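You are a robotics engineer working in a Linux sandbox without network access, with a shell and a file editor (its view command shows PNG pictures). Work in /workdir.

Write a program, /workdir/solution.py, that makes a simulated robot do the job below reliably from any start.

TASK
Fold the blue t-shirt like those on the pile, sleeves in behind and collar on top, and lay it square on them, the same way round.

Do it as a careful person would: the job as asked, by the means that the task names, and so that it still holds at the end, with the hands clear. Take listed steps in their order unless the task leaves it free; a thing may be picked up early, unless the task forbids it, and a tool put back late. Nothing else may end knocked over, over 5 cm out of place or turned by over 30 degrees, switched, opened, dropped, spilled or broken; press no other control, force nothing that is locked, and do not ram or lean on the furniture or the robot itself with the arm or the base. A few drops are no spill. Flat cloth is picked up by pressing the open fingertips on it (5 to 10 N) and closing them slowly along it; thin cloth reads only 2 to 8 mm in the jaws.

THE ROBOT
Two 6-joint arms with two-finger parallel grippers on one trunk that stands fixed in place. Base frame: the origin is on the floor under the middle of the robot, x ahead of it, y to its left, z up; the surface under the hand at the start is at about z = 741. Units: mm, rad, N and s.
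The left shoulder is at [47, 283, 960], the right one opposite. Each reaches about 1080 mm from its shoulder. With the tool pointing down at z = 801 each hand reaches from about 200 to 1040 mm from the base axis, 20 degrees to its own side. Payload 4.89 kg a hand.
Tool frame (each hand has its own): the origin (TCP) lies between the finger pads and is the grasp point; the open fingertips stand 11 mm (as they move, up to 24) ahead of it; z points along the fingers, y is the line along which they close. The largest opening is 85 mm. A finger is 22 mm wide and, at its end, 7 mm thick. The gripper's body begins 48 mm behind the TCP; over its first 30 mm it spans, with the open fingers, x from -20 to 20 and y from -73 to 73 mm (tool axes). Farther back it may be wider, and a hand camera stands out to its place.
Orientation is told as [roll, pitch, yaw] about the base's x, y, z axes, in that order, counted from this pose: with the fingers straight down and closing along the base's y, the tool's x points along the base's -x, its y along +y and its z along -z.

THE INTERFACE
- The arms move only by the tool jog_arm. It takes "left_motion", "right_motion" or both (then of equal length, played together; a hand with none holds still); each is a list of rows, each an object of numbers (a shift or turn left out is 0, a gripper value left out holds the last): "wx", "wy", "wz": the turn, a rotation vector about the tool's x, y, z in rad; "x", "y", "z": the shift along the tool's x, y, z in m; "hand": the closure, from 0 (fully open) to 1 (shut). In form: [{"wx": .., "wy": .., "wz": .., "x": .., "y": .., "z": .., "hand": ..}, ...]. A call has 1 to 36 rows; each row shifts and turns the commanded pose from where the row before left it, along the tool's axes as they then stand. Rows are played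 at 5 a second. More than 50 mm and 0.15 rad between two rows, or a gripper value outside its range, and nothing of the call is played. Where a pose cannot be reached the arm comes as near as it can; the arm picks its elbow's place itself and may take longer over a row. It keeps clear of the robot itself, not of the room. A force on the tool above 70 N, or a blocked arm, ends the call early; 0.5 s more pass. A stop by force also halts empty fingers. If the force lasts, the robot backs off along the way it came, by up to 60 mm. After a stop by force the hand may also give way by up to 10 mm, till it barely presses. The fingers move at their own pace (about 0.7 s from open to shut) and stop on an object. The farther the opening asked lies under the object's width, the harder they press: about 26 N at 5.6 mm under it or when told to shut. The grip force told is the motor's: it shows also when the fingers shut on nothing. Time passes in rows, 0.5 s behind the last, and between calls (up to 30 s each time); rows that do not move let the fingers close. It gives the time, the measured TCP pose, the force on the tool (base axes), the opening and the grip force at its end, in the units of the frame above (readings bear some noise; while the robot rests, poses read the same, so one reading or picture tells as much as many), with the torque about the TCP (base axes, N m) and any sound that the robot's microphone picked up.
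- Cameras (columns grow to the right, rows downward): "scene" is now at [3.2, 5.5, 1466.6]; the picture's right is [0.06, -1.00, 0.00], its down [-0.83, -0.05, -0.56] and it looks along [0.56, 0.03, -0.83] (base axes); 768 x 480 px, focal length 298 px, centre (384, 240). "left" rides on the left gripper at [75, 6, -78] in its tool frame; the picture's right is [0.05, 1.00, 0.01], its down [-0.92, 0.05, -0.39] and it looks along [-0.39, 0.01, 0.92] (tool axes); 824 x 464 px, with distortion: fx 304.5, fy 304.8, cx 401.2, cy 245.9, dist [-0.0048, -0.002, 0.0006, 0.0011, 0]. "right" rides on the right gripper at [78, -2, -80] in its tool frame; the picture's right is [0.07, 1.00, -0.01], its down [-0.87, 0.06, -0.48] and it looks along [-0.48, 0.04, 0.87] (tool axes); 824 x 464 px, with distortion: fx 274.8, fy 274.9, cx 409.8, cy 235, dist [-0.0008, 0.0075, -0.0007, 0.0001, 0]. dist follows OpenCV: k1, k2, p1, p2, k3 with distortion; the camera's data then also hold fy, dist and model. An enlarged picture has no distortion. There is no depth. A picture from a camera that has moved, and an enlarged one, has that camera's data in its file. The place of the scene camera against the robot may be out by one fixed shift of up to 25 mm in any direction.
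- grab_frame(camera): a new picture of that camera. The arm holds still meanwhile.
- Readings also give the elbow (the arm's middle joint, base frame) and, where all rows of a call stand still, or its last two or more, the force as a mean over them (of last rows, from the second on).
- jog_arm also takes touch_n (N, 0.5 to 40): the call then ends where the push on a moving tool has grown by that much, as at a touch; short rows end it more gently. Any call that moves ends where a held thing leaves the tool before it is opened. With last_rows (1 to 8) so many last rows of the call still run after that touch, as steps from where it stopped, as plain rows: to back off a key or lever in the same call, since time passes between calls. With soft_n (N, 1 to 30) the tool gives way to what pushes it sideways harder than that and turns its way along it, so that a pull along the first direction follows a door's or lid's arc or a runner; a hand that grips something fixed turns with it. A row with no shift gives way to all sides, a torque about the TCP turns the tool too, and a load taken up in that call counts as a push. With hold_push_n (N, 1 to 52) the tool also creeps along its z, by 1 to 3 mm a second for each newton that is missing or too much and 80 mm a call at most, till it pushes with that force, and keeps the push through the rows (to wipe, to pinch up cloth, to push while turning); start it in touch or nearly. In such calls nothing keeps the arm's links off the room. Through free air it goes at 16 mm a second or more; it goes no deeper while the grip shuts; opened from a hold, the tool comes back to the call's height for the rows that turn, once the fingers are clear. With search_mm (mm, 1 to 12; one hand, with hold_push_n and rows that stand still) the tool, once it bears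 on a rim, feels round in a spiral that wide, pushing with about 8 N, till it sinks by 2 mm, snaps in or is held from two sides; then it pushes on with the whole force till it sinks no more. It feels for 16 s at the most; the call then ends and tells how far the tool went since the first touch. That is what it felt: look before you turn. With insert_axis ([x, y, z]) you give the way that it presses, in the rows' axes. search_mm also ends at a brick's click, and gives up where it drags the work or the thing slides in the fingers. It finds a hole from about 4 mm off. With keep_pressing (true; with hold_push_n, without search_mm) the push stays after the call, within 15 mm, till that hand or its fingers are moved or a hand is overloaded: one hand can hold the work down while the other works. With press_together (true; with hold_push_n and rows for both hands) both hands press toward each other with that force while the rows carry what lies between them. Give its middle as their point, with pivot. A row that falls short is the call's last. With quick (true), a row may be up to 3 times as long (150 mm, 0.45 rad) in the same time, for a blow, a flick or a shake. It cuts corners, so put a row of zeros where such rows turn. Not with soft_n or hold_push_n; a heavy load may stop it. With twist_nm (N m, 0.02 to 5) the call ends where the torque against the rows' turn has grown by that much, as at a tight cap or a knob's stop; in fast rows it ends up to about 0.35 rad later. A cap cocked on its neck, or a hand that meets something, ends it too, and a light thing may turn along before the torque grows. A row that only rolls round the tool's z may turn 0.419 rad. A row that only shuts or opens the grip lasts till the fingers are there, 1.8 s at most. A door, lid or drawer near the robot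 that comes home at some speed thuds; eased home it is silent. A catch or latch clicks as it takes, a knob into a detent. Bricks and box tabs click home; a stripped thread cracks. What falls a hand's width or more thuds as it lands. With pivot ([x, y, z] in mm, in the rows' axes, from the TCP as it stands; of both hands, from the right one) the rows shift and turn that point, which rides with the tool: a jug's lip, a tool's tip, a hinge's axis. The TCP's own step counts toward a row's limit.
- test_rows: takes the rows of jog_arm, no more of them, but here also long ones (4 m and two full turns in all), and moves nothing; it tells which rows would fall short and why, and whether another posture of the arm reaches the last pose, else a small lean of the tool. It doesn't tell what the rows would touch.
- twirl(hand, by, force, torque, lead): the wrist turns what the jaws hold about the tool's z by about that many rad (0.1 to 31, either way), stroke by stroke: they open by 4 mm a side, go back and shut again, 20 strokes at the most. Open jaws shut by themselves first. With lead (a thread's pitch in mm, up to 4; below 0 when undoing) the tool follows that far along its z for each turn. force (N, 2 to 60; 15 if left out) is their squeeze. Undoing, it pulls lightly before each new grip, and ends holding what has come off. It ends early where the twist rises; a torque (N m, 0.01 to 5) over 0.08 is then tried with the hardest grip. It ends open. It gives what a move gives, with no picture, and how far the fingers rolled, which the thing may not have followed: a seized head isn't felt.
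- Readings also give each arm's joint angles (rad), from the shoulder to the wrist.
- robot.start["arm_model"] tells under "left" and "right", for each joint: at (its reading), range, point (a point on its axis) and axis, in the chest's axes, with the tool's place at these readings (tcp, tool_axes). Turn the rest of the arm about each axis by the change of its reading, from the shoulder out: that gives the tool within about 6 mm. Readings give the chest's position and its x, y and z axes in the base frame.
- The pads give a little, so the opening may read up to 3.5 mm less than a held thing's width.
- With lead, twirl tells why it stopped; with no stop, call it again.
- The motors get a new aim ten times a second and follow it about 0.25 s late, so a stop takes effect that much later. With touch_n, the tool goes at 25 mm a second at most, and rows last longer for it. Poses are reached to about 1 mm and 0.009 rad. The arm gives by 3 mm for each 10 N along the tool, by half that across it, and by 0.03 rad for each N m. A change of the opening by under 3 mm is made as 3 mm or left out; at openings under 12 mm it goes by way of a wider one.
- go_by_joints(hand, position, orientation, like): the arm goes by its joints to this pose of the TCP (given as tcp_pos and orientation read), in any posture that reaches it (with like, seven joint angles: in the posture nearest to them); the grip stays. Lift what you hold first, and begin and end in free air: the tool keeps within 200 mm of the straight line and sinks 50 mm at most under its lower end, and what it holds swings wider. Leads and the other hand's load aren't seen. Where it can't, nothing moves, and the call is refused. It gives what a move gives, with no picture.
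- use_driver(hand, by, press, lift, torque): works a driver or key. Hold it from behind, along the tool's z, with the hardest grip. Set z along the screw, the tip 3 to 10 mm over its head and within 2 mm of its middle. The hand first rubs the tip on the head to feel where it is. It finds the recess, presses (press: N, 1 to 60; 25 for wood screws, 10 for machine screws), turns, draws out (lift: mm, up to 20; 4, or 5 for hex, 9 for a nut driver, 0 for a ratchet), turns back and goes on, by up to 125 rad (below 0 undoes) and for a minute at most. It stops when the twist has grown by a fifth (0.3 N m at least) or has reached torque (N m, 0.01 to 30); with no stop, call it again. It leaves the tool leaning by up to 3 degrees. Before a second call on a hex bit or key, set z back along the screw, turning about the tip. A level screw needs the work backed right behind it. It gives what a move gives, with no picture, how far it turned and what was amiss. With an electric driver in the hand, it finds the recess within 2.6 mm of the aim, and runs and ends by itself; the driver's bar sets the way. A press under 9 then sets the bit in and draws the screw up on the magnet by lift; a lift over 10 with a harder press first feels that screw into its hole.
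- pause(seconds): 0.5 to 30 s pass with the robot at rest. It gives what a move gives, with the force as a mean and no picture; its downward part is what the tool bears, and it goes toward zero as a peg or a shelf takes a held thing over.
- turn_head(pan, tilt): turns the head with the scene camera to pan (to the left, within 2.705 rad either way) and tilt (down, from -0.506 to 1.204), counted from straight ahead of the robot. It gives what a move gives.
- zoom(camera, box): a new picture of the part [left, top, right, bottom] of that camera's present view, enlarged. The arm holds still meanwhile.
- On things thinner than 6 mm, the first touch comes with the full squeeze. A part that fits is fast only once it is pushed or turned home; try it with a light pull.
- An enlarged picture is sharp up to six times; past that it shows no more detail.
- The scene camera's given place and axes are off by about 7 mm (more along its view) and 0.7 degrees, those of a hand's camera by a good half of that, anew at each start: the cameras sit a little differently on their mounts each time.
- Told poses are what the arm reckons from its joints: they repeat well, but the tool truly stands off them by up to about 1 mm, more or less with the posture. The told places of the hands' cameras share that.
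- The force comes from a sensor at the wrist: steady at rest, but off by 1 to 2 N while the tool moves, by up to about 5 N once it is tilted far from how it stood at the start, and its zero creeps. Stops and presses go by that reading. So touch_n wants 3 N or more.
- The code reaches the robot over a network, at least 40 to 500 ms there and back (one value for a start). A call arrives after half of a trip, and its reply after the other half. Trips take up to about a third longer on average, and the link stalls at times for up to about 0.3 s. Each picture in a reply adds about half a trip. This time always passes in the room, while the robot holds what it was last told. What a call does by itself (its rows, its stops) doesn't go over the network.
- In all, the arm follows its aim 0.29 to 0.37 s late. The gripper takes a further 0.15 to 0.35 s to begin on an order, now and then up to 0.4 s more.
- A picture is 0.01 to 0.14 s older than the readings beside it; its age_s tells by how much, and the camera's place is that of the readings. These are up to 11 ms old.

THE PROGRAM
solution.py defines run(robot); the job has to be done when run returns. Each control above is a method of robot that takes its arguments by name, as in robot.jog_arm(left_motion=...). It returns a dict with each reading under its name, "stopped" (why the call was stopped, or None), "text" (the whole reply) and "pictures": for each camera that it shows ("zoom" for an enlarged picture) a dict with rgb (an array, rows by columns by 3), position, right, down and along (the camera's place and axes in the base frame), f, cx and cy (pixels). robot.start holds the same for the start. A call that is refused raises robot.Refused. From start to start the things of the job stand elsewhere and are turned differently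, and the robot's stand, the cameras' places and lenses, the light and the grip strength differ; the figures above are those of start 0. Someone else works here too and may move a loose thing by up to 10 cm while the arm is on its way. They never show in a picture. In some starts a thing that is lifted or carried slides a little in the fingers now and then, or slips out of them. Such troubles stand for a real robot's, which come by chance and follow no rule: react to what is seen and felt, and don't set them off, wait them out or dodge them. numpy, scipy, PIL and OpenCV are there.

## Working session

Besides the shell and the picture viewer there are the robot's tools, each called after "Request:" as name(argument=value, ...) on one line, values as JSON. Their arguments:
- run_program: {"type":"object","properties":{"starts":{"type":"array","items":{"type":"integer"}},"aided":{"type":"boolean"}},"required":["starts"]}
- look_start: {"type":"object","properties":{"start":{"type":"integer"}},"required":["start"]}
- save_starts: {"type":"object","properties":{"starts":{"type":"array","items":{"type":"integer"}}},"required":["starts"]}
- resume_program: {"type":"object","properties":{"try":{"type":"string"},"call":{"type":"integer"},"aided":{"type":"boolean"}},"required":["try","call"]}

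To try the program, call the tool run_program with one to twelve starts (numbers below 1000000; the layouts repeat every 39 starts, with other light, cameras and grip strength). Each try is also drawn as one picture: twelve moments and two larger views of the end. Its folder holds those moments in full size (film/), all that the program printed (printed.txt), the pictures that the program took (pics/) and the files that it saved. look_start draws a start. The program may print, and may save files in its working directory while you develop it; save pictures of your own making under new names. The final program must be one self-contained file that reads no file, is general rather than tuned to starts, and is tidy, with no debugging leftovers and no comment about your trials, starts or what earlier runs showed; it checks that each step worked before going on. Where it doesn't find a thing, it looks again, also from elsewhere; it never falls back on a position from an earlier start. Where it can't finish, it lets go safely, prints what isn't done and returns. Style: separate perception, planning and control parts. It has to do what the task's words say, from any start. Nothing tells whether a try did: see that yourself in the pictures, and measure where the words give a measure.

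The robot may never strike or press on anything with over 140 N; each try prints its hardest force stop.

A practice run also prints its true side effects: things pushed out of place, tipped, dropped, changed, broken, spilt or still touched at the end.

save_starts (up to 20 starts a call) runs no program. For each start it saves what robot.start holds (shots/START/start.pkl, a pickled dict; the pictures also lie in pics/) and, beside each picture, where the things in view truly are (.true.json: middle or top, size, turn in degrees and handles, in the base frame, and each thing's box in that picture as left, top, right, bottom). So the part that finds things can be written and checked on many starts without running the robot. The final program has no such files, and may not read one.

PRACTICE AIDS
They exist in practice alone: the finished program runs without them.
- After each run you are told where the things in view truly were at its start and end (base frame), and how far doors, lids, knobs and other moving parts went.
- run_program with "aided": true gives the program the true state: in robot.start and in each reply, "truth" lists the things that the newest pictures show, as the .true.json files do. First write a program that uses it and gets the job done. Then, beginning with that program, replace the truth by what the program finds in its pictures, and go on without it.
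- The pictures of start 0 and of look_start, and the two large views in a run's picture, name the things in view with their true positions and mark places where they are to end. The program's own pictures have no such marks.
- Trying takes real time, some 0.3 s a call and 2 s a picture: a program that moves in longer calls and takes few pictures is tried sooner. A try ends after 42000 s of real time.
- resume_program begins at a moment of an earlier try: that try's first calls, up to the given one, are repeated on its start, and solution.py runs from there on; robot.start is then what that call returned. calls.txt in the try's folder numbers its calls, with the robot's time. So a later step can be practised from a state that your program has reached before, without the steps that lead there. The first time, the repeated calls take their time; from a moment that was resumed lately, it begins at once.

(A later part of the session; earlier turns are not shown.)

View /tmp/m.png

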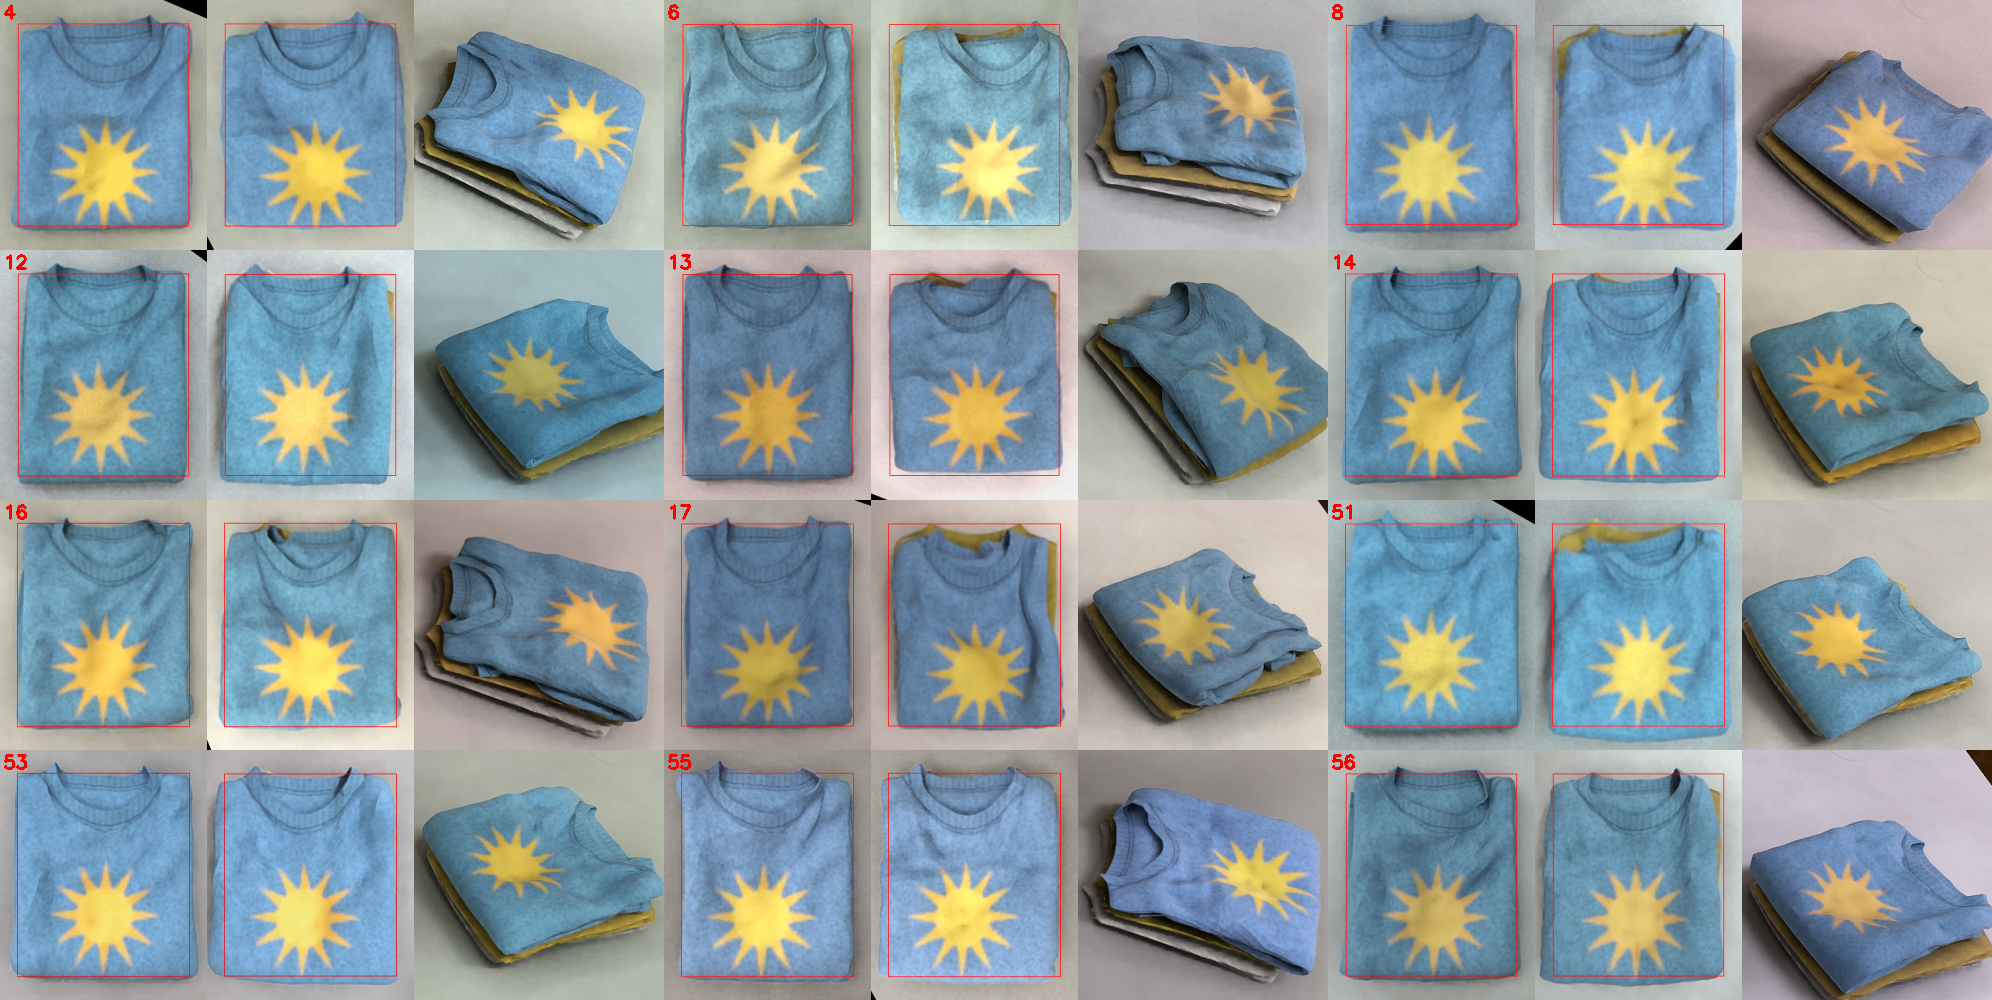

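```bash
cd /workdir && wc -l src/*.py && cat src/a_geometry.py src/b_perception.py
```

```text
  195 src/a_geometry.py
  249 src/b_perception.py
  300 src/c_planning.py
  222 src/d_control.py
  212 src/e_job.py
 1178 total
"""Fold the blue t-shirt and lay it on the pile of folded ones.

The shirt lies on its front. Both hands fold its sides in with the sleeves, then its collar end
down to the hem. One hand turns the packet on the table; both take it by its sides, carry it to
the pile and lay it down, fold first. A hand camera looks from above before and after each step.

Lengths are in mm, angles in rad and forces in N, all in the robot's base frame.
"""
from collections import namedtuple
from itertools import product

import cv2
import numpy as np
from scipy.optimize import least_squares
from scipy.spatial import cKDTree
from scipy.spatial.transform import Rotation

HANDS = ("left", "right")
UP = np.array([0.0, 0.0, 1.0])
NOMINAL_TABLE_Z = 741.0
FULL_GAP = 85.0
FINGER_WIDTH = 22.0
FINGER_THICKNESS = 7.0


class Unfinished(Exception):
    """The job cannot go on; the message tells why."""


# ------------------------------------------------------------------------------------ geometry

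def unit(vector):
    return vector / np.linalg.norm(vector, axis=-1, keepdims=True)


def dot(a, b):
    return (a * b).sum(-1)


def wrap(angle):
    return (angle + np.pi) % (2 * np.pi) - np.pi


def rotation(vector):
    return Rotation.from_rotvec(vector).as_matrix()


def turn_between(axes, other):
    """The rotation vector, in the first axes, that leads to the other axes."""
    return Rotation.from_matrix(axes.T @ other).as_rotvec()


class Frame:
    """A level frame on a garment: u points to the collar, v to the left of that."""

    def __init__(self, origin, angle):
        self.origin = np.array(origin, float)
        self.angle = angle
        self.u = np.array([np.cos(angle), np.sin(angle), 0.0])
        self.v = np.array([-np.sin(angle), np.cos(angle), 0.0])

    def point(self, u, v, height=0.0):
        return self.origin + u * self.u + v * self.v + height * UP

    def shifted(self, u, v, height=0.0):
        return Frame(self.point(u, v, height), self.angle)

    def toward(self, other, share):
        return Frame(self.origin + share * (other.origin - self.origin),
                     self.angle + share * wrap(other.angle - self.angle))

    def local(self, points):
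        """The u and the v of points."""
        return (points - self.origin) @ self.u, (points - self.origin) @ self.v


Pose = namedtuple("Pose", "tcp axes gap")


def tip_lead(gap):
    """How far the fingertips stand ahead of the TCP at an opening."""
    return np.interp(gap, [0, 20, 40, 60, 75, 85], [24, 23.7, 22, 18.5, 14.5, 11])


def pointing_down(yaw):
    return rotation(UP * yaw) @ np.diag([-1.0, 1.0, -1.0])


def tips_at(point, axes, gap):
    """The pose with the middle between the fingertips at a point."""
    return Pose(point - axes[:, 2] * tip_lead(gap), axes, gap)


def tips_of(pose):
    return pose.tcp + pose.axes[:, 2] * tip_lead(pose.gap)


def to_finger(side, axes, gap):
    """From the middle between the fingertips to the one that lies toward `side`."""
    return axes[:, 1] * np.sign(axes[:, 1] @ side) * gap / 2


def finger_at(point, side, axes, gap):
    """The pose with the fingertip that lies toward `side` at a point."""
    return tips_at(point - to_finger(side, axes, gap), axes, gap)


def finger_of(pose, side):
    return tips_of(pose) + to_finger(side, pose.axes, pose.gap)


Posture = namedtuple("Posture", "span roll zero_roll balls radii")


def clearance(balls, other_balls, radii):
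    """The least distance between two arms, over all moments of their ways."""
    distances = np.linalg.norm(balls[..., :, None, :] - other_balls[..., None, :, :], axis=-1)
    return (distances - radii[:, None] - radii).min()


class ArmModel:
    """Closed-form kinematics of one arm, elbow up, with its links as a chain of balls."""

    MAX_SPAN, MIN_SPAN, MAX_ROLL = 808.0, 175.0, 2.95
    HAND_BALLS = 8

    def __init__(self, start, hand):
        model = start["arm_model"][hand]
        points, axes = np.array(model["point"]), np.array(model["axis"])
        to_tool = np.array(model["tcp"]) - points[5]
        self.base = points[0] + start["chest position"]
        self.offset = (points[5] - points[0]) @ axes[1]
        self.upper = np.linalg.norm(np.cross(points[3] - points[1], axes[1]))
        self.fore = np.linalg.norm(np.cross(points[4] - points[3], axes[1]))
        self.link, self.tool = abs(to_tool @ axes[5]), abs(to_tool @ axes[6])

    def posture(self, tcp, axes):
        """The arm at a tool pose, or at an array of them. `span` is from shoulder to wrist."""
        x, y, z = axes[..., 0], axes[..., 1], axes[..., 2]
        flange = tcp - self.tool * z
        dx, dy, _ = np.moveaxis(flange - self.base, -1, 0)
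        yaw = np.arctan2(dy, dx) - np.arcsin(np.clip(self.offset / np.hypot(dx, dy), -1, 1))
        ahead = np.stack([np.cos(yaw), np.sin(yaw), 0 * yaw], -1)
        across = np.cross(UP, ahead)
        back = unit(np.cross(across, z))
        knuckle = flange + self.link * back
        wrist = knuckle - self.offset * across
        out, up = dot(wrist - self.base, ahead), dot(wrist - self.base, UP)
        span = np.hypot(out, up)
        cosine = (span ** 2 + self.upper ** 2 - self.fore ** 2) / (2 * span * self.upper)
        slope = (np.arctan2(up, out) + np.arccos(np.clip(cosine, -1, 1)))[..., None]
        elbow = self.base + self.upper * (ahead * np.cos(slope) + UP * np.sin(slope))
        base, inward = self.base + 0 * ahead, across * np.sign(self.offset)
        palm, camera = tcp - 70 * z, tcp - 80 * z + 85 * x
        links = [(base, base + 150 * inward, 65, 3),
                 (base + 138 * inward, elbow + 138 * inward, 52, 7),
                 (elbow + 150 * inward, elbow, 62, 3),
                 (elbow, wrist, 44, 7),
                 (wrist - 15 * inward, knuckle, 42, 3),
                 (knuckle + 20 * back, flange, 42, 3),
                 (flange - 20 * z, tcp - 90 * z, 42, 4),
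                 (palm - 42 * y, palm + 42 * y, 26, 3),
                 (camera, camera, 25, 1)]
        balls = [a + (b - a) * share for a, b, _, n in links for share in np.linspace(0, 1, n)]
        radii = [radius for _, _, radius, n in links for _ in range(n)]
        roll = np.arctan2(dot(np.cross(back, x), z), dot(back, x))
        return Posture(span, roll, back, np.stack(balls, -2), np.array(radii, float))

    def postures(self, paths):
        return self.posture(np.array([[pose.tcp for pose in path] for path in paths]),
                            np.array([[pose.axes for pose in path] for path in paths]))

    def within_reach(self, pose):
        """The pose, leant about the fingertips toward the shoulder as far as the reach needs."""
        tips = tips_of(pose)
        hinge = unit(np.cross(UP, self.base - tips))
        for lean in np.arange(0, 0.8, 0.01):
            leant = tips_at(tips, rotation(hinge * lean) @ pose.axes, pose.gap)
            if self.posture(leant.tcp, leant.axes).span <= self.MAX_SPAN + 4:
                return leant
        return pose

    def way(self, start, goal, steps):
        """Poses along a straight line on which the last joint stays within its range."""
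        rolls = [self.posture(pose.tcp, pose.axes).roll for pose in (start, goal)]
        poses = []
        for share in np.linspace(0, 1, steps + 1)[1:]:
            tcp = start.tcp + share * (goal.tcp - start.tcp)
            z = unit(start.axes[:, 2] + share * (goal.axes[:, 2] - start.axes[:, 2]))
            zero_roll = self.posture(tcp, np.column_stack([z, z, z])).zero_roll
            x = rotation(z * np.interp(share, [0, 1], rolls)) @ zero_roll
            poses.append(Pose(tcp, np.column_stack([x, np.cross(z, x), z]), goal.gap))
        return poses


# ---------------------------------------------------------------------------------- perception

def project(picture, points):
    """The columns and rows at which a picture shows points; -1 behind the camera."""
    rays = points - np.array(picture["position"])
    depth = rays @ picture["along"]
    x, y = (rays @ picture[axis] / np.maximum(depth, 1.0) for axis in ("right", "down"))
    k1, k2, p1, p2, k3 = picture.get("dist", [0.0] * 5)
    r2 = x * x + y * y
    radial = 1 + k1 * r2 + k2 * r2 ** 2 + k3 * r2 ** 3
    column = picture["f"] * (x * radial + 2 * p1 * x * y + p2 * (r2 + 2 * x * x))
    row = picture.get("fy", picture["f"]) * (y * radial + p1 * (r2 + 2 * y * y) + 2 * p2 * x * y)
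    in_front = (depth > 1.0) & (r2 < 4.0)
    return (np.where(in_front, column + picture["cx"] - 0.5, -1),
            np.where(in_front, row + picture["cy"] - 0.5, -1))


def camera_offset(picture, pose):
    """How far a hand's camera sits off its told place, in tool axes, by its open fingertips."""
    brightness = cv2.GaussianBlur(np.asarray(picture["rgb"], np.float32).max(-1), (0, 0), 1.0)
    corners = np.array([[FINGER_WIDTH / 2 - 0.5, side * pose.gap / 2, tip_lead(pose.gap) - 0.5]
                        for side in (1, -1)])

    def pixels(offset):
        return np.transpose(project(picture, pose.tcp + (corners - offset) @ pose.axes.T))

    found, half = [], 45
    for side, expected in zip((1, -1), pixels(0.0)):
        patch = cv2.getRectSubPix(brightness, (2 * half + 1,) * 2, tuple(map(float, expected)))
        rows, columns = np.nonzero(patch <= np.percentile(patch, [2, 75]) @ [0.6, 0.4])
        corner = np.argmin(rows + side * columns)
        found.append(expected + [columns[corner] - half, rows[corner] - half])
    fit = least_squares(lambda offset: (pixels(offset) - found).ravel(), np.zeros(3))
    return fit.x if abs(fit.fun).max() < 2.5 and np.linalg.norm(fit.x) < 22 else None


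def lay_flat(picture, balls, points):
    """A picture's colours at points, and the points' distances from the camera.

    Colours are logarithms, counted from that of the table, the palest thing in view, so that a
    cast drops out. The distance is infinite outside the picture and behind the `balls`.
    """
    columns, rows = np.float32(project(picture, points))
    image = cv2.GaussianBlur(np.asarray(picture["rgb"], np.float32), (0, 0), 0.8)
    rgb = cv2.remap(image, columns, rows, cv2.INTER_LINEAR) + 4
    seen = ((columns >= 0) & (columns <= image.shape[1] - 1)
            & (rows >= 0) & (rows <= image.shape[0] - 1))
    rays = points - picture["position"]
    distance = np.linalg.norm(rays, axis=-1)
    for centre, radius in balls:
        ball = centre - picture["position"]
        seen &= rays @ ball < distance * np.sqrt(max(ball @ ball - radius ** 2, 0.0))
    paleness = rgb.min(-1) * seen
    pale = paleness >= (np.percentile(paleness[seen], 90) if seen.any() else 0)
    return np.log(rgb / np.median(rgb[pale], 0)), np.where(seen, distance, np.inf)


class TopView:
    """Pictures laid onto the level plane through `centre`, with its cells sorted by colour.

    `shots` pairs each picture with the balls that stand for the arms. Each cell takes its colour
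    from the nearest camera that sees it.
    """

    def __init__(self, shots, centre, radius, cells=480):
        steps = np.linspace(-radius, radius, cells)
        self.cell = steps[1] - steps[0]
        self.points = centre + np.stack(np.meshgrid(steps, steps, [0.0]), -1)[:, :, 0]
        colours, distances = zip(*(lay_flat(*shot, self.points) for shot in shots))
        nearest = np.argmin(distances, 0)[..., None]
        red, green, blue = np.moveaxis(np.choose(nearest, colours), -1, 0)
        self.seen = np.isfinite(distances).any(0)
        self.shade = green
        self.blue = self.seen & (blue - red > 0.27) & (blue > -1.3)
        self.yellow = self.seen & (green - blue > 0.33) & (red - green < 0.33) & (red > -1.3)
        self.table = self.seen & (abs(blue - red) < 0.15) & (green > -0.5)

    def outlines(self, mask):
        """The outlines of a mask's patches, the largest first."""
        mask = cv2.morphologyEx(mask.astype(np.uint8), cv2.MORPH_OPEN, np.ones((3, 3), np.uint8))
        contours = cv2.findContours(mask, cv2.RETR_EXTERNAL, cv2.CHAIN_APPROX_NONE)[0]
        found = [Outline(self.points[c[:, 0, 1], c[:, 0, 0]]) for c in contours if len(c) > 20]
        return sorted(found, key=lambda outline: -outline.area)

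    def depth_in(self, outline):
        """For each cell, how far it lies inside an outline; negative outside."""
        corners = np.round((outline.points - self.points[0, 0])[:, :2] / self.cell)
        inside = cv2.fillPoly(np.zeros(self.seen.shape, np.uint8), [corners.astype(np.int32)], 1)
        return self.cell * (cv2.distanceTransform(inside, cv2.DIST_L2, 5)
                            - cv2.distanceTransform(1 - inside, cv2.DIST_L2, 5))

    def share_around(self, outline, mask, near, far):
        depth = self.depth_in(outline)
        return mask[(depth < -near) & (depth > -far)].mean()

    def shows_all_of(self, outline):
        low, high = self.points[2, 2, :2], self.points[-3, -3, :2]
        within = ((outline.points[:, :2] > low) & (outline.points[:, :2] < high)).all()
        return within and self.share_around(outline, self.seen, 0, 3 * self.cell) > 0.99

    def shirt(self):
        """The outline of the blue shirt, however it is folded, or None."""
        outline = next((o for o in self.outlines(self.blue) if o.area > 15e3), None)
        return outline and self.bridged(outline)

    def bridged(self, outline):
        """An outline without the narrow inlets that a print makes where it meets an edge."""
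        inside = np.uint8(self.depth_in(outline) > 0)
        return self.outlines(cv2.morphologyEx(inside, cv2.MORPH_CLOSE, self.disc(32)))[0]

    def disc(self, radius):
        return cv2.getStructuringElement(cv2.MORPH_ELLIPSE, (2 * int(radius / self.cell) + 1,) * 2)

    def pile(self):
        """The outline of the pile's top shirt, a compact patch with table around it, or None."""
        return next((o for o in self.outlines(self.yellow)
                     if 15e3 < o.area < 80e3 and o.radius < 220
                     and self.share_around(o, self.table, 25, 50) > 0.4), None)

    def contradicts(self, outline, margin, flat):
        """Whether table shows inside an outline, or blue outside that of the flat shirt."""
        depth = self.depth_in(outline)
        wrong = self.table & (depth > margin)
        if flat:
            wrong |= self.blue & (depth < -margin - 8)
        broad = cv2.morphologyEx(np.uint8(wrong), cv2.MORPH_OPEN, self.disc(5))
        return broad.sum() * self.cell ** 2 > 700


Box = namedtuple("Box", "frame length width")


class Outline:
    """The edge of a garment as seen from above."""

    def __init__(self, points):
        self.points = points
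        moments = cv2.moments(points[:, :2].astype(np.float32))
        self.area = max(moments["m00"], 1.0)
        self.centre = np.array([moments["m10"] / self.area, moments["m01"] / self.area,
                                points[0, 2]])
        self.radius = np.linalg.norm(points - self.centre, axis=1).max()

    def farthest(self, direction):
        return self.points[np.argmax(self.points @ direction)]

    def mirror_angle(self):
        """The direction, up to half a turn, of the line about which it is most symmetric."""
        angles = np.radians(np.arange(360))
        extent = ((self.points - self.centre)[:, :2] @ [np.cos(angles), np.sin(angles)]).max(0)
        errors = [np.abs(extent - extent[(k - np.arange(360)) % 360]).mean() for k in range(360)]
        return np.radians(np.argmin(errors) / 2)

    def edge(self, frame):
        """Distance and slant of the middle part of the edge that a frame's u points to."""
        u, v = frame.local(self.points)
        stations = v.min() + np.ptp(v) * np.linspace(0.15, 0.85, 15)
        reach = [u[abs(v - station) < 4].max() for station in stations]
        return np.mean(reach), -np.arctan(np.polyfit(stations, reach, 1)[0])

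    def box(self, angle):
        """The rectangle along its edges, with the collar end near the direction `angle`."""
        tightest = np.radians(cv2.minAreaRect(self.points[:, :2].astype(np.float32))[2])
        angle += wrap(4 * (tightest - angle)) / 4
        for _ in range(3):
            edges = [self.edge(Frame(self.centre, angle + k * np.pi / 2)) for k in range(4)]
            (collar, left, end, right), slants = zip(*edges)
            angle += np.average(slants[1:], weights=[collar + end, left + right, collar + end])
        frame = Frame(self.centre, angle).shifted((collar - end) / 2, (left - right) / 2)
        return Box(frame, collar + end, left + right)

    def overhang(self, box):
        """How far it sticks out of a rectangle."""
        u, v = box.frame.local(self.points)
        return max(abs(u).max() - box.length / 2, abs(v).max() - box.width / 2)


def edge_error(box, other):
    """How far a rectangle's edges lie off those of another, at the worst corner."""
    errors = []
    for end, side in product((1, -1), repeat=2):
        u, v = other.frame.local(box.frame.point(end * box.length / 2, side * box.width / 2))
        errors += [abs(u - end * other.length / 2), abs(v - side * other.width / 2)]
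    return max(errors)


def hem_corner(outline, frame, side):
    return outline.farthest(side * frame.v - frame.u)


def sleeve_direction(frame, side):
    """The line that halves the angle of a sleeve's outer corner."""
    return unit(side * frame.v + 0.2 * frame.u)


def flat_shirt_frame(outline):
    """The frame of the shirt lying open, with its origin in the middle of the hem."""
    frame = Frame(outline.centre, outline.mirror_angle())
    sleeves = (outline.farthest(frame.v) + outline.farthest(-frame.v)) / 2
    if frame.local(sleeves)[0] < 0:
        frame = Frame(outline.centre, wrap(frame.angle + np.pi))
    return Frame((hem_corner(outline, frame, 1) + hem_corner(outline, frame, -1)) / 2, frame.angle)


def follow(frame, before, after):
    """Where a frame on the shirt has gone, by the parts of its outline that kept their shape."""
    old, new = (outline.points[:, :2] @ [1, 1j] for outline in (before, after))
    tree = cKDTree(after.points[:, :2])
    fits = []
    for shift in (0j, (after.centre - before.centre)[:2] @ [1, 1j]):
        turn = 1 + 0j
        for _ in range(40):
            moved = old * turn + shift
            distances, nearest = tree.query(np.column_stack([moved.real, moved.imag]))
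            kept = distances < max(2.5 * np.percentile(distances, 40), 6.0)
            a, b = old[kept], new[nearest[kept]]
            turn = np.exp(1j * np.angle(np.vdot(a - a.mean(), b - b.mean())))
            shift = b.mean() - turn * a.mean()
        fits.append((np.minimum(distances, 8.0).mean(), turn, shift))
    _, turn, shift = min(fits, key=lambda fit: fit[0])
    origin = (frame.origin[:2] @ [1, 1j]) * turn + shift
    return Frame([origin.real, origin.imag, frame.origin[2]], frame.angle + np.angle(turn))


def height_by_parallax(outlines, cameras):
    """The z of an outline that two cameras, side by side, have seen on one assumed plane."""
    baseline = (cameras[1] - cameras[0])[:2]
    parallax = (outlines[0].centre - outlines[1].centre)[:2] @ baseline / (baseline @ baseline)
    assumed = outlines[0].centre[2]
    return assumed + (cameras[0][2] - assumed) * parallax / (1 + parallax)


def collar_scores(view, outline):
    """For the four ways round of a folded shirt: its box, and how plainly a collar shows."""
    def blurred(size):
        return cv2.GaussianBlur(view.shade, (0, 0), size / view.cell)

    seams = np.maximum(blurred(4.0) - blurred(1.5), 0)
    inside = view.depth_in(outline) > 10
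    angle = outline.box(0.0).frame.angle
    scored = []
    for quarter in range(4):
        box = outline.box(angle + quarter * np.pi / 2)
        u, v = box.frame.local(view.points)
        neckline = inside & (np.hypot(u - box.length / 2, v) < 0.35 * box.width)
        scored.append((np.sqrt((seams[neckline] ** 2).mean()) * box.length / box.width, box))
    return sorted(scored, key=lambda pair: -pair[0])
```

```bash
cd /workdir && cat src/c_planning.py
```

```text
# ------------------------------------------------------------------------------------ planning

SPREAD = 4.0
PAT = 0
TILT_COST = 1.0


def rest_pose(hand):
    """High up and to the side, where the arm hides nothing from the scene camera."""
    return Pose(np.array([440.0, 350.0 if hand == "left" else -350.0, 1130.0]),
                pointing_down(0.0), FULL_GAP)


def viewing_pose(picture, pose, centre, radius):
    """Where a hand's camera sees a circle between its picture's upper edge and its fingers.

    `picture` is any picture of that camera, and `pose` the hand's pose when it was taken.
    """
    camera = pose.axes.T @ (picture["position"] - pose.tcp)
    along = pose.axes.T @ picture["along"]
    upper_edge = np.arctan2(-along[0], along[2]) - np.arctan(picture["cy"] / picture["f"])
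    fingers = np.arctan((camera[0] - FINGER_WIDTH / 2) / (tip_lead(FULL_GAP) - camera[2]))
    height = radius / np.tan((fingers - upper_edge) / 2)
    axes = pointing_down(0.0) @ rotation([0, (fingers + upper_edge) / 2, 0])
    return Pose(centre + UP * height - axes @ camera, axes, FULL_GAP)


def surveying_poses(frame, height):
    """Both hands over the shirt's middle, cameras outward, each to see its own half."""
    return {hand_toward(side * frame.v): Pose(
        frame.point(0, side * 175, height), pointing_down(frame.angle - side * np.pi / 2), FULL_GAP)
        for side in (1, -1)}


# The inner finger presses on `point`, the outer one beyond the edge, toward `out`. The pinched
# edge is taken to `goal`, and the fingers leave over it at the height `brush`.
Pinch = namedtuple("Pinch", "point out axes gap goal brush")


def pinch_axes(yaw, out, lean):
    return rotation(np.cross(UP, out) * lean) @ pointing_down(yaw)


def hand_toward(direction):
    return "left" if direction[1] > 0 else "right"


def side_fold(outline, frame, side, width, deeper):
    """The pinches that fold in what lies beyond one side of a strip of that width."""
    out = side * frame.v
    raised = 0 if side > 0 else 7

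    def pinch(point, line, height):
        u, v = frame.local(point)
        return Pinch(frame.point(u, v), out, pinch_axes(frame.angle, out, 0.04), 38 + deeper,
                     frame.point(u, 2 * side * line - v, 16 + height), 10 + height)

    u, v = frame.local(outline.points)
    beyond = side * v > width / 2 + 22
    upper, lower = beyond & (u > 0.5 * u.max()), beyond & (u < 0.25 * u.max())
    pinches = []
    if upper.any():
        along = sleeve_direction(frame, side)
        cuff = max(outline.points[upper], key=lambda point: point @ along)
        pinches.append(pinch(cuff - along * (29 + deeper), width / 2 + 9, raised))
    if lower.any():
        corner = max(outline.points[lower], key=lambda point: point @ (out - frame.u))
        pinches.append(pinch(corner + 22 * frame.u - out * (26 + deeper),
                             width / 2 - 1 + 2.5 * side, 0))
    return pinches


def half_fold(outline, frame, deeper):
    """The pinches that take the strip's shoulders down to just past its hem."""
    u, v = frame.local(outline.points)

    def middle(station):
        sides = v[abs(u - station) < 10]
        return (sides.max() + sides.min()) / 2, np.ptp(sides)

    (hem, _), (neck, width) = middle(u.min() + 35), middle(u.max() - 55)
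    bite, spread = 36 + deeper, width / 2 - 18
    shoulders = np.mean([u[abs(v - neck - side * spread) < 4].max() for side in (1, -1)])
    return [Pinch(frame.point(shoulders - bite, neck + side * spread), frame.u,
                  pinch_axes(frame.angle - side * np.pi / 2, frame.u, 0.08), bite + 10,
                  frame.point(u.min() + bite + 2, hem + side * spread, 30), 24)
            for side in (1, -1)]


def share_out(pinches, models):
    """Gives each pinch to a hand, so that the arms reach and keep apart."""
    def cost(hands):
        postures = [models[hand].postures([folding_path(pinch, 0.7, 10)])
                    for hand, pinch in zip(hands, pinches)]
        spans = np.array([posture.span.max() for posture in postures])
        room = [clearance(a.balls, b.balls, a.radii) for a, b in zip(postures, postures[1:])]
        return (np.maximum(spans - ArmModel.MAX_SPAN, 0).sum() + 0.01 * spans.max()
                - 4 * min(room + [40]))

    return dict(zip(min(HANDS, HANDS[::-1], key=cost), pinches))


def closing_path(pressed, pinch):
    """The outer finger sweeps the edge up against the inner one, which stays in place."""
    inner = finger_of(pressed, -pinch.out)
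    gaps = [*np.linspace(pinch.gap, 0, 8)[1:], 0]
    return [finger_at(inner, -pinch.out, pressed.axes, gap) for gap in gaps]


def folding_path(pinch, rise, steps):
    """Half an ellipse over the fold line, flat enough not to pull on what stays lying."""
    start = pinch.point + 3 * UP
    chord = pinch.goal - start
    top = UP * rise * np.linalg.norm(chord[:2]) / 2
    return [tips_at(start + chord * (1 - np.cos(t)) / 2 + top * np.sin(t), pinch.axes, 0)
            for t in np.linspace(0, np.pi, steps + 1)[1:]]


def brushing_path(pose, onward, z):
    """The jaws open, and the trailing finger strokes the upturned edge flat at the height z."""
    gap, start = 26, finger_of(pose, -onward)
    low = np.array([start[0], start[1], z])
    opening = [finger_at(start, -onward, pose.axes, g)._replace(gap=gap) for g in (0, gap / 2, gap)]
    stroke = [low + onward * step for step in (0, 10, 20, 30)] + [low + onward * 35 + UP * 45]
    return opening + [finger_at(point, -onward, pose.axes, gap) for point in stroke]


def turning_path(model, start, goal):
    """Open fingertips, one behind the other on the packet, take it from one frame to another."""
    def path(yaw, turn):
        steps = int(max(abs(turn) / 0.13, np.linalg.norm(goal.origin - start.origin) / 20)) + 2
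        return [tips_at(start.toward(goal, share).origin, pointing_down(yaw + turn * share),
                        FULL_GAP) for share in np.linspace(0, 1, steps)]

    def cost(poses):
        rolls = np.unwrap([model.posture(pose.tcp, pose.axes).roll for pose in poses])
        return max(abs(rolls).max(), model.MAX_ROLL - 0.1), len(poses)

    turn = wrap(goal.angle - start.angle)
    yaws = start.angle + np.pi / 2, start.angle - np.pi / 2
    turns = turn, turn - np.copysign(2 * np.pi, turn)
    return min((path(*choice) for choice in product(yaws, turns)), key=cost)


def landing_frames(goal):
    """The trailing fold touches down first, and the rest is drawn out flat from it."""
    steps = [(-93, 135), (-88, 115), (-75, 99), (-59, 85), (-44, 70), (-30, 55), (-17, 39),
             (-8, 24), (-3, 10)]
    return [goal.shifted(u, 0, height) for u, height in steps]


class SideGrip(namedtuple("SideGrip", "width side tilt skew camera")):
    """A hold on a long side of a packet of that width, one finger under it and one on top.

    The hand leans outward by `tilt`, and along the packet by `skew`, which leaves the pads'
    plane as it is and lets a far arm reach. `camera` tells which end the camera is turned to.
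    """

    AHEAD = 26.0  # from the packet's middle toward the collar, whose end is the limp one
    DEPTH = 36.0
    SCOOP = 25.0
    BEST_TILT = 0.8

    def for_taking(self):
        """The same hold at the tilt that scoops best and keeps the hand's body off the table."""
        return self._replace(tilt=min(self.BEST_TILT, np.arccos(0.56 / np.cos(self.skew))))

    def axes(self, frame):
        inward = -self.side * frame.v * np.sin(self.tilt) - UP * np.cos(self.tilt)
        z = inward * np.cos(self.skew) + frame.u * np.sin(self.skew)
        x = (frame.u * np.cos(self.skew) - inward * np.sin(self.skew)) * self.camera
        return np.column_stack([x, np.cross(z, x), z])

    def pose(self, frame, depth=DEPTH, gap=0.0, height=0.0):
        """The lower finger skims the frame's plane, `depth` inside the packet's edge."""
        axes = self.axes(frame)
        skim = 0.5 + FINGER_THICKNESS * abs(axes[2, 1]) + FINGER_WIDTH / 2 * abs(axes[2, 0])
        point = frame.point(self.AHEAD + 12 * np.sin(self.skew),
                            self.side * (self.width / 2 - depth), height + skim)
        return finger_at(point, self.side * frame.v, axes, gap)

    def hover(self, frame):
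        return self.for_taking().pose(frame, -25, 58, 90)

    def taking_path(self, frame):
        """The lower finger slides under the edge; the upper one draws the top taut as it shuts."""
        pose = self.for_taking().pose
        path = [pose(frame, -15, 58, height) for height in (50, 30, 15, 5, 0)]
        path += [pose(frame, depth, 58) for depth in np.linspace(-3, self.SCOOP, 3)]
        for gap in (56, 48, 41, 35, 30, 26, 22, 18, 14, 10, 5, 0, 0):
            depth = np.interp(gap, [0, 30], [self.DEPTH, self.SCOOP])
            path.append(pose(frame, depth, gap)._replace(gap=max(gap - 5, 0)))
        return path

    def carrying_path(self, start, goal, steps):
        """Up from where the packet lay, and across to where the landing begins."""
        taking, over = self.for_taking(), landing_frames(goal)[0]
        lifted = start.shifted(-25, 0, over.origin[2] - start.origin[2])
        path = [taking.pose(start.toward(lifted, share))
                for share in np.linspace(0, 1, steps // 2, endpoint=False)]
        for share in np.linspace(0, 1, steps + 1):
            grip = self._replace(tilt=taking.tilt + share * (self.tilt - taking.tilt))
            path.append(grip.pose(lifted.toward(over, share)))
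        return path

    def landing_path(self, goal):
        """Down onto a frame, drawing the sides apart at the last."""
        frames = landing_frames(goal)
        return ([self.pose(frame) for frame in frames[:-2]]
                + [self.pose(frame, self.DEPTH - SPREAD) for frame in frames[-2:]])

    def leaving_path(self, frame):
        """The lower finger slides out as the jaws open, so that the upper one drags nothing."""
        def pose(gap, height=0.0):
            return self.pose(frame, self.DEPTH - SPREAD - gap * np.cos(self.tilt), gap, height)

        widest = min((self.DEPTH + 14) / np.cos(self.tilt), 70)
        path = [pose(gap)._replace(gap=min(gap + 12, widest)) for gap in np.linspace(0, widest, 8)]
        return path + [pose(widest, height) for height in (15, 60)]

    def smoothing_path(self, frame):
        """The shut fingers pat the packet's side flat."""
        return [self.pose(frame, depth, 0, height) for depth, height in
                ((-10, 85), (20, 85), (20, 60), (20, 40), (20, PAT + 6), (20, PAT), (20, PAT), (20, 40), (20, 85))]


class CarryPlanner:
    """Chooses both hands' grips, and where the packet is to lie when they take it."""

    def __init__(self, models, pile, width, table_z):
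        self.models, self.pile, self.width, self.table_z = models, pile, width, table_z

    def plan(self, packet, spots):
        """The grips, and the packet's frame or one at a spot, with the least strain and skew."""
        goal = self.pile.frame
        frames = [Frame(spot, goal.angle + turn)
                  for spot in spots for turn in np.linspace(-1.2, 1.2, 7)]
        if abs(wrap(packet.angle - goal.angle)) < 1.4:
            frames.append(packet)
        best = (np.inf, None, None)
        for cost, grips in self.landing_choices()[:16]:
            if cost > best[0]:
                break
            for frame in frames:
                total = (cost + self.strain(grips, frame) + 0.25 * (frame is not packet)
                         + 0.05 * abs(wrap(frame.angle - goal.angle))
                         + 5e-4 * abs(np.linalg.norm(frame.origin - goal.origin) - 370))
                if total < best[0]:
                    best = (total, grips, frame)
        return best[1:]

    def landing_choices(self):
        """Pairs of grips with what they cost over the pile, the best first."""
        frames = landing_frames(self.pile.frame)
        leans = [(tilt, skew) for tilt in (0.8, 0.65, 0.5, 0.35)
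                 for skew in np.linspace(-0.8, 0.8, 17) if np.cos(tilt) * np.cos(skew) > 0.58]
        choices = []
        for side in (1, -1):
            grips, postures, costs = {}, {}, {}
            for hand, own_side in zip(HANDS, (side, -side)):
                grips[hand] = [SideGrip(self.width, own_side, *lean, end)
                               for lean in leans for end in (1, -1)]
                postures[hand], costs[hand] = self.arm_strain(hand, [
                    [grip.pose(frames[0]), grip.pose(frames[-1]), grip.pose(frames[-1], -25, 40)]
                    for grip in grips[hand]])
                costs[hand] += [abs(grip.skew) + TILT_COST * (0.8 - grip.tilt) for grip in grips[hand]]
            for i, j in product(*(np.argsort(costs[hand])[:60] for hand in HANDS)):
                crowding = self.crowding(postures["left"], i, postures["right"], j)
                choices.append((costs["left"][i] + costs["right"][j] + crowding,
                                {"left": grips["left"][i], "right": grips["right"][j]}))
        return sorted(choices, key=lambda choice: choice[0])

    def strain(self, grips, start):
        """How far taking the packet at a frame and carrying it over breaks the arms' limits."""
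        postures, total = {}, 0.0
        for hand, grip in grips.items():
            path = [grip.hover(start), grip.for_taking().pose(start, -15, 58),
                    *grip.carrying_path(start, self.pile.frame, 4)]
            postures[hand], strain = self.arm_strain(hand, [path])
            total += strain[0]
        return total + self.crowding(postures["left"], 0, postures["right"], 0)

    def arm_strain(self, hand, paths):
        """An arm's postures along paths; for each, the cm by which it breaks its worst limit."""
        model = self.models[hand]
        posture = model.postures(paths)
        u, v = self.pile.frame.local(posture.balls)
        over_pile = (abs(u) < self.pile.length / 2 + 40) & (abs(v) < self.pile.width / 2 + 40)
        ground = np.where(over_pile, self.pile.frame.origin[2], self.table_z)
        excess = [posture.span - model.MAX_SPAN, model.MIN_SPAN - posture.span,
                  200 * (abs(np.unwrap(posture.roll)) - model.MAX_ROLL),
                  (ground + 1.2 * posture.radii - posture.balls[..., 2]).max(-1)]
        return posture, np.maximum(np.max(excess, (0, 2)), 0) / 10

    @staticmethod
    def crowding(left, i, right, j):
        """A cost that grows as the arms come within 45 mm of each other on paths i and j."""
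        return (max(45 - clearance(left.balls[i], right.balls[j], left.radii), 0) / 30) ** 2
```

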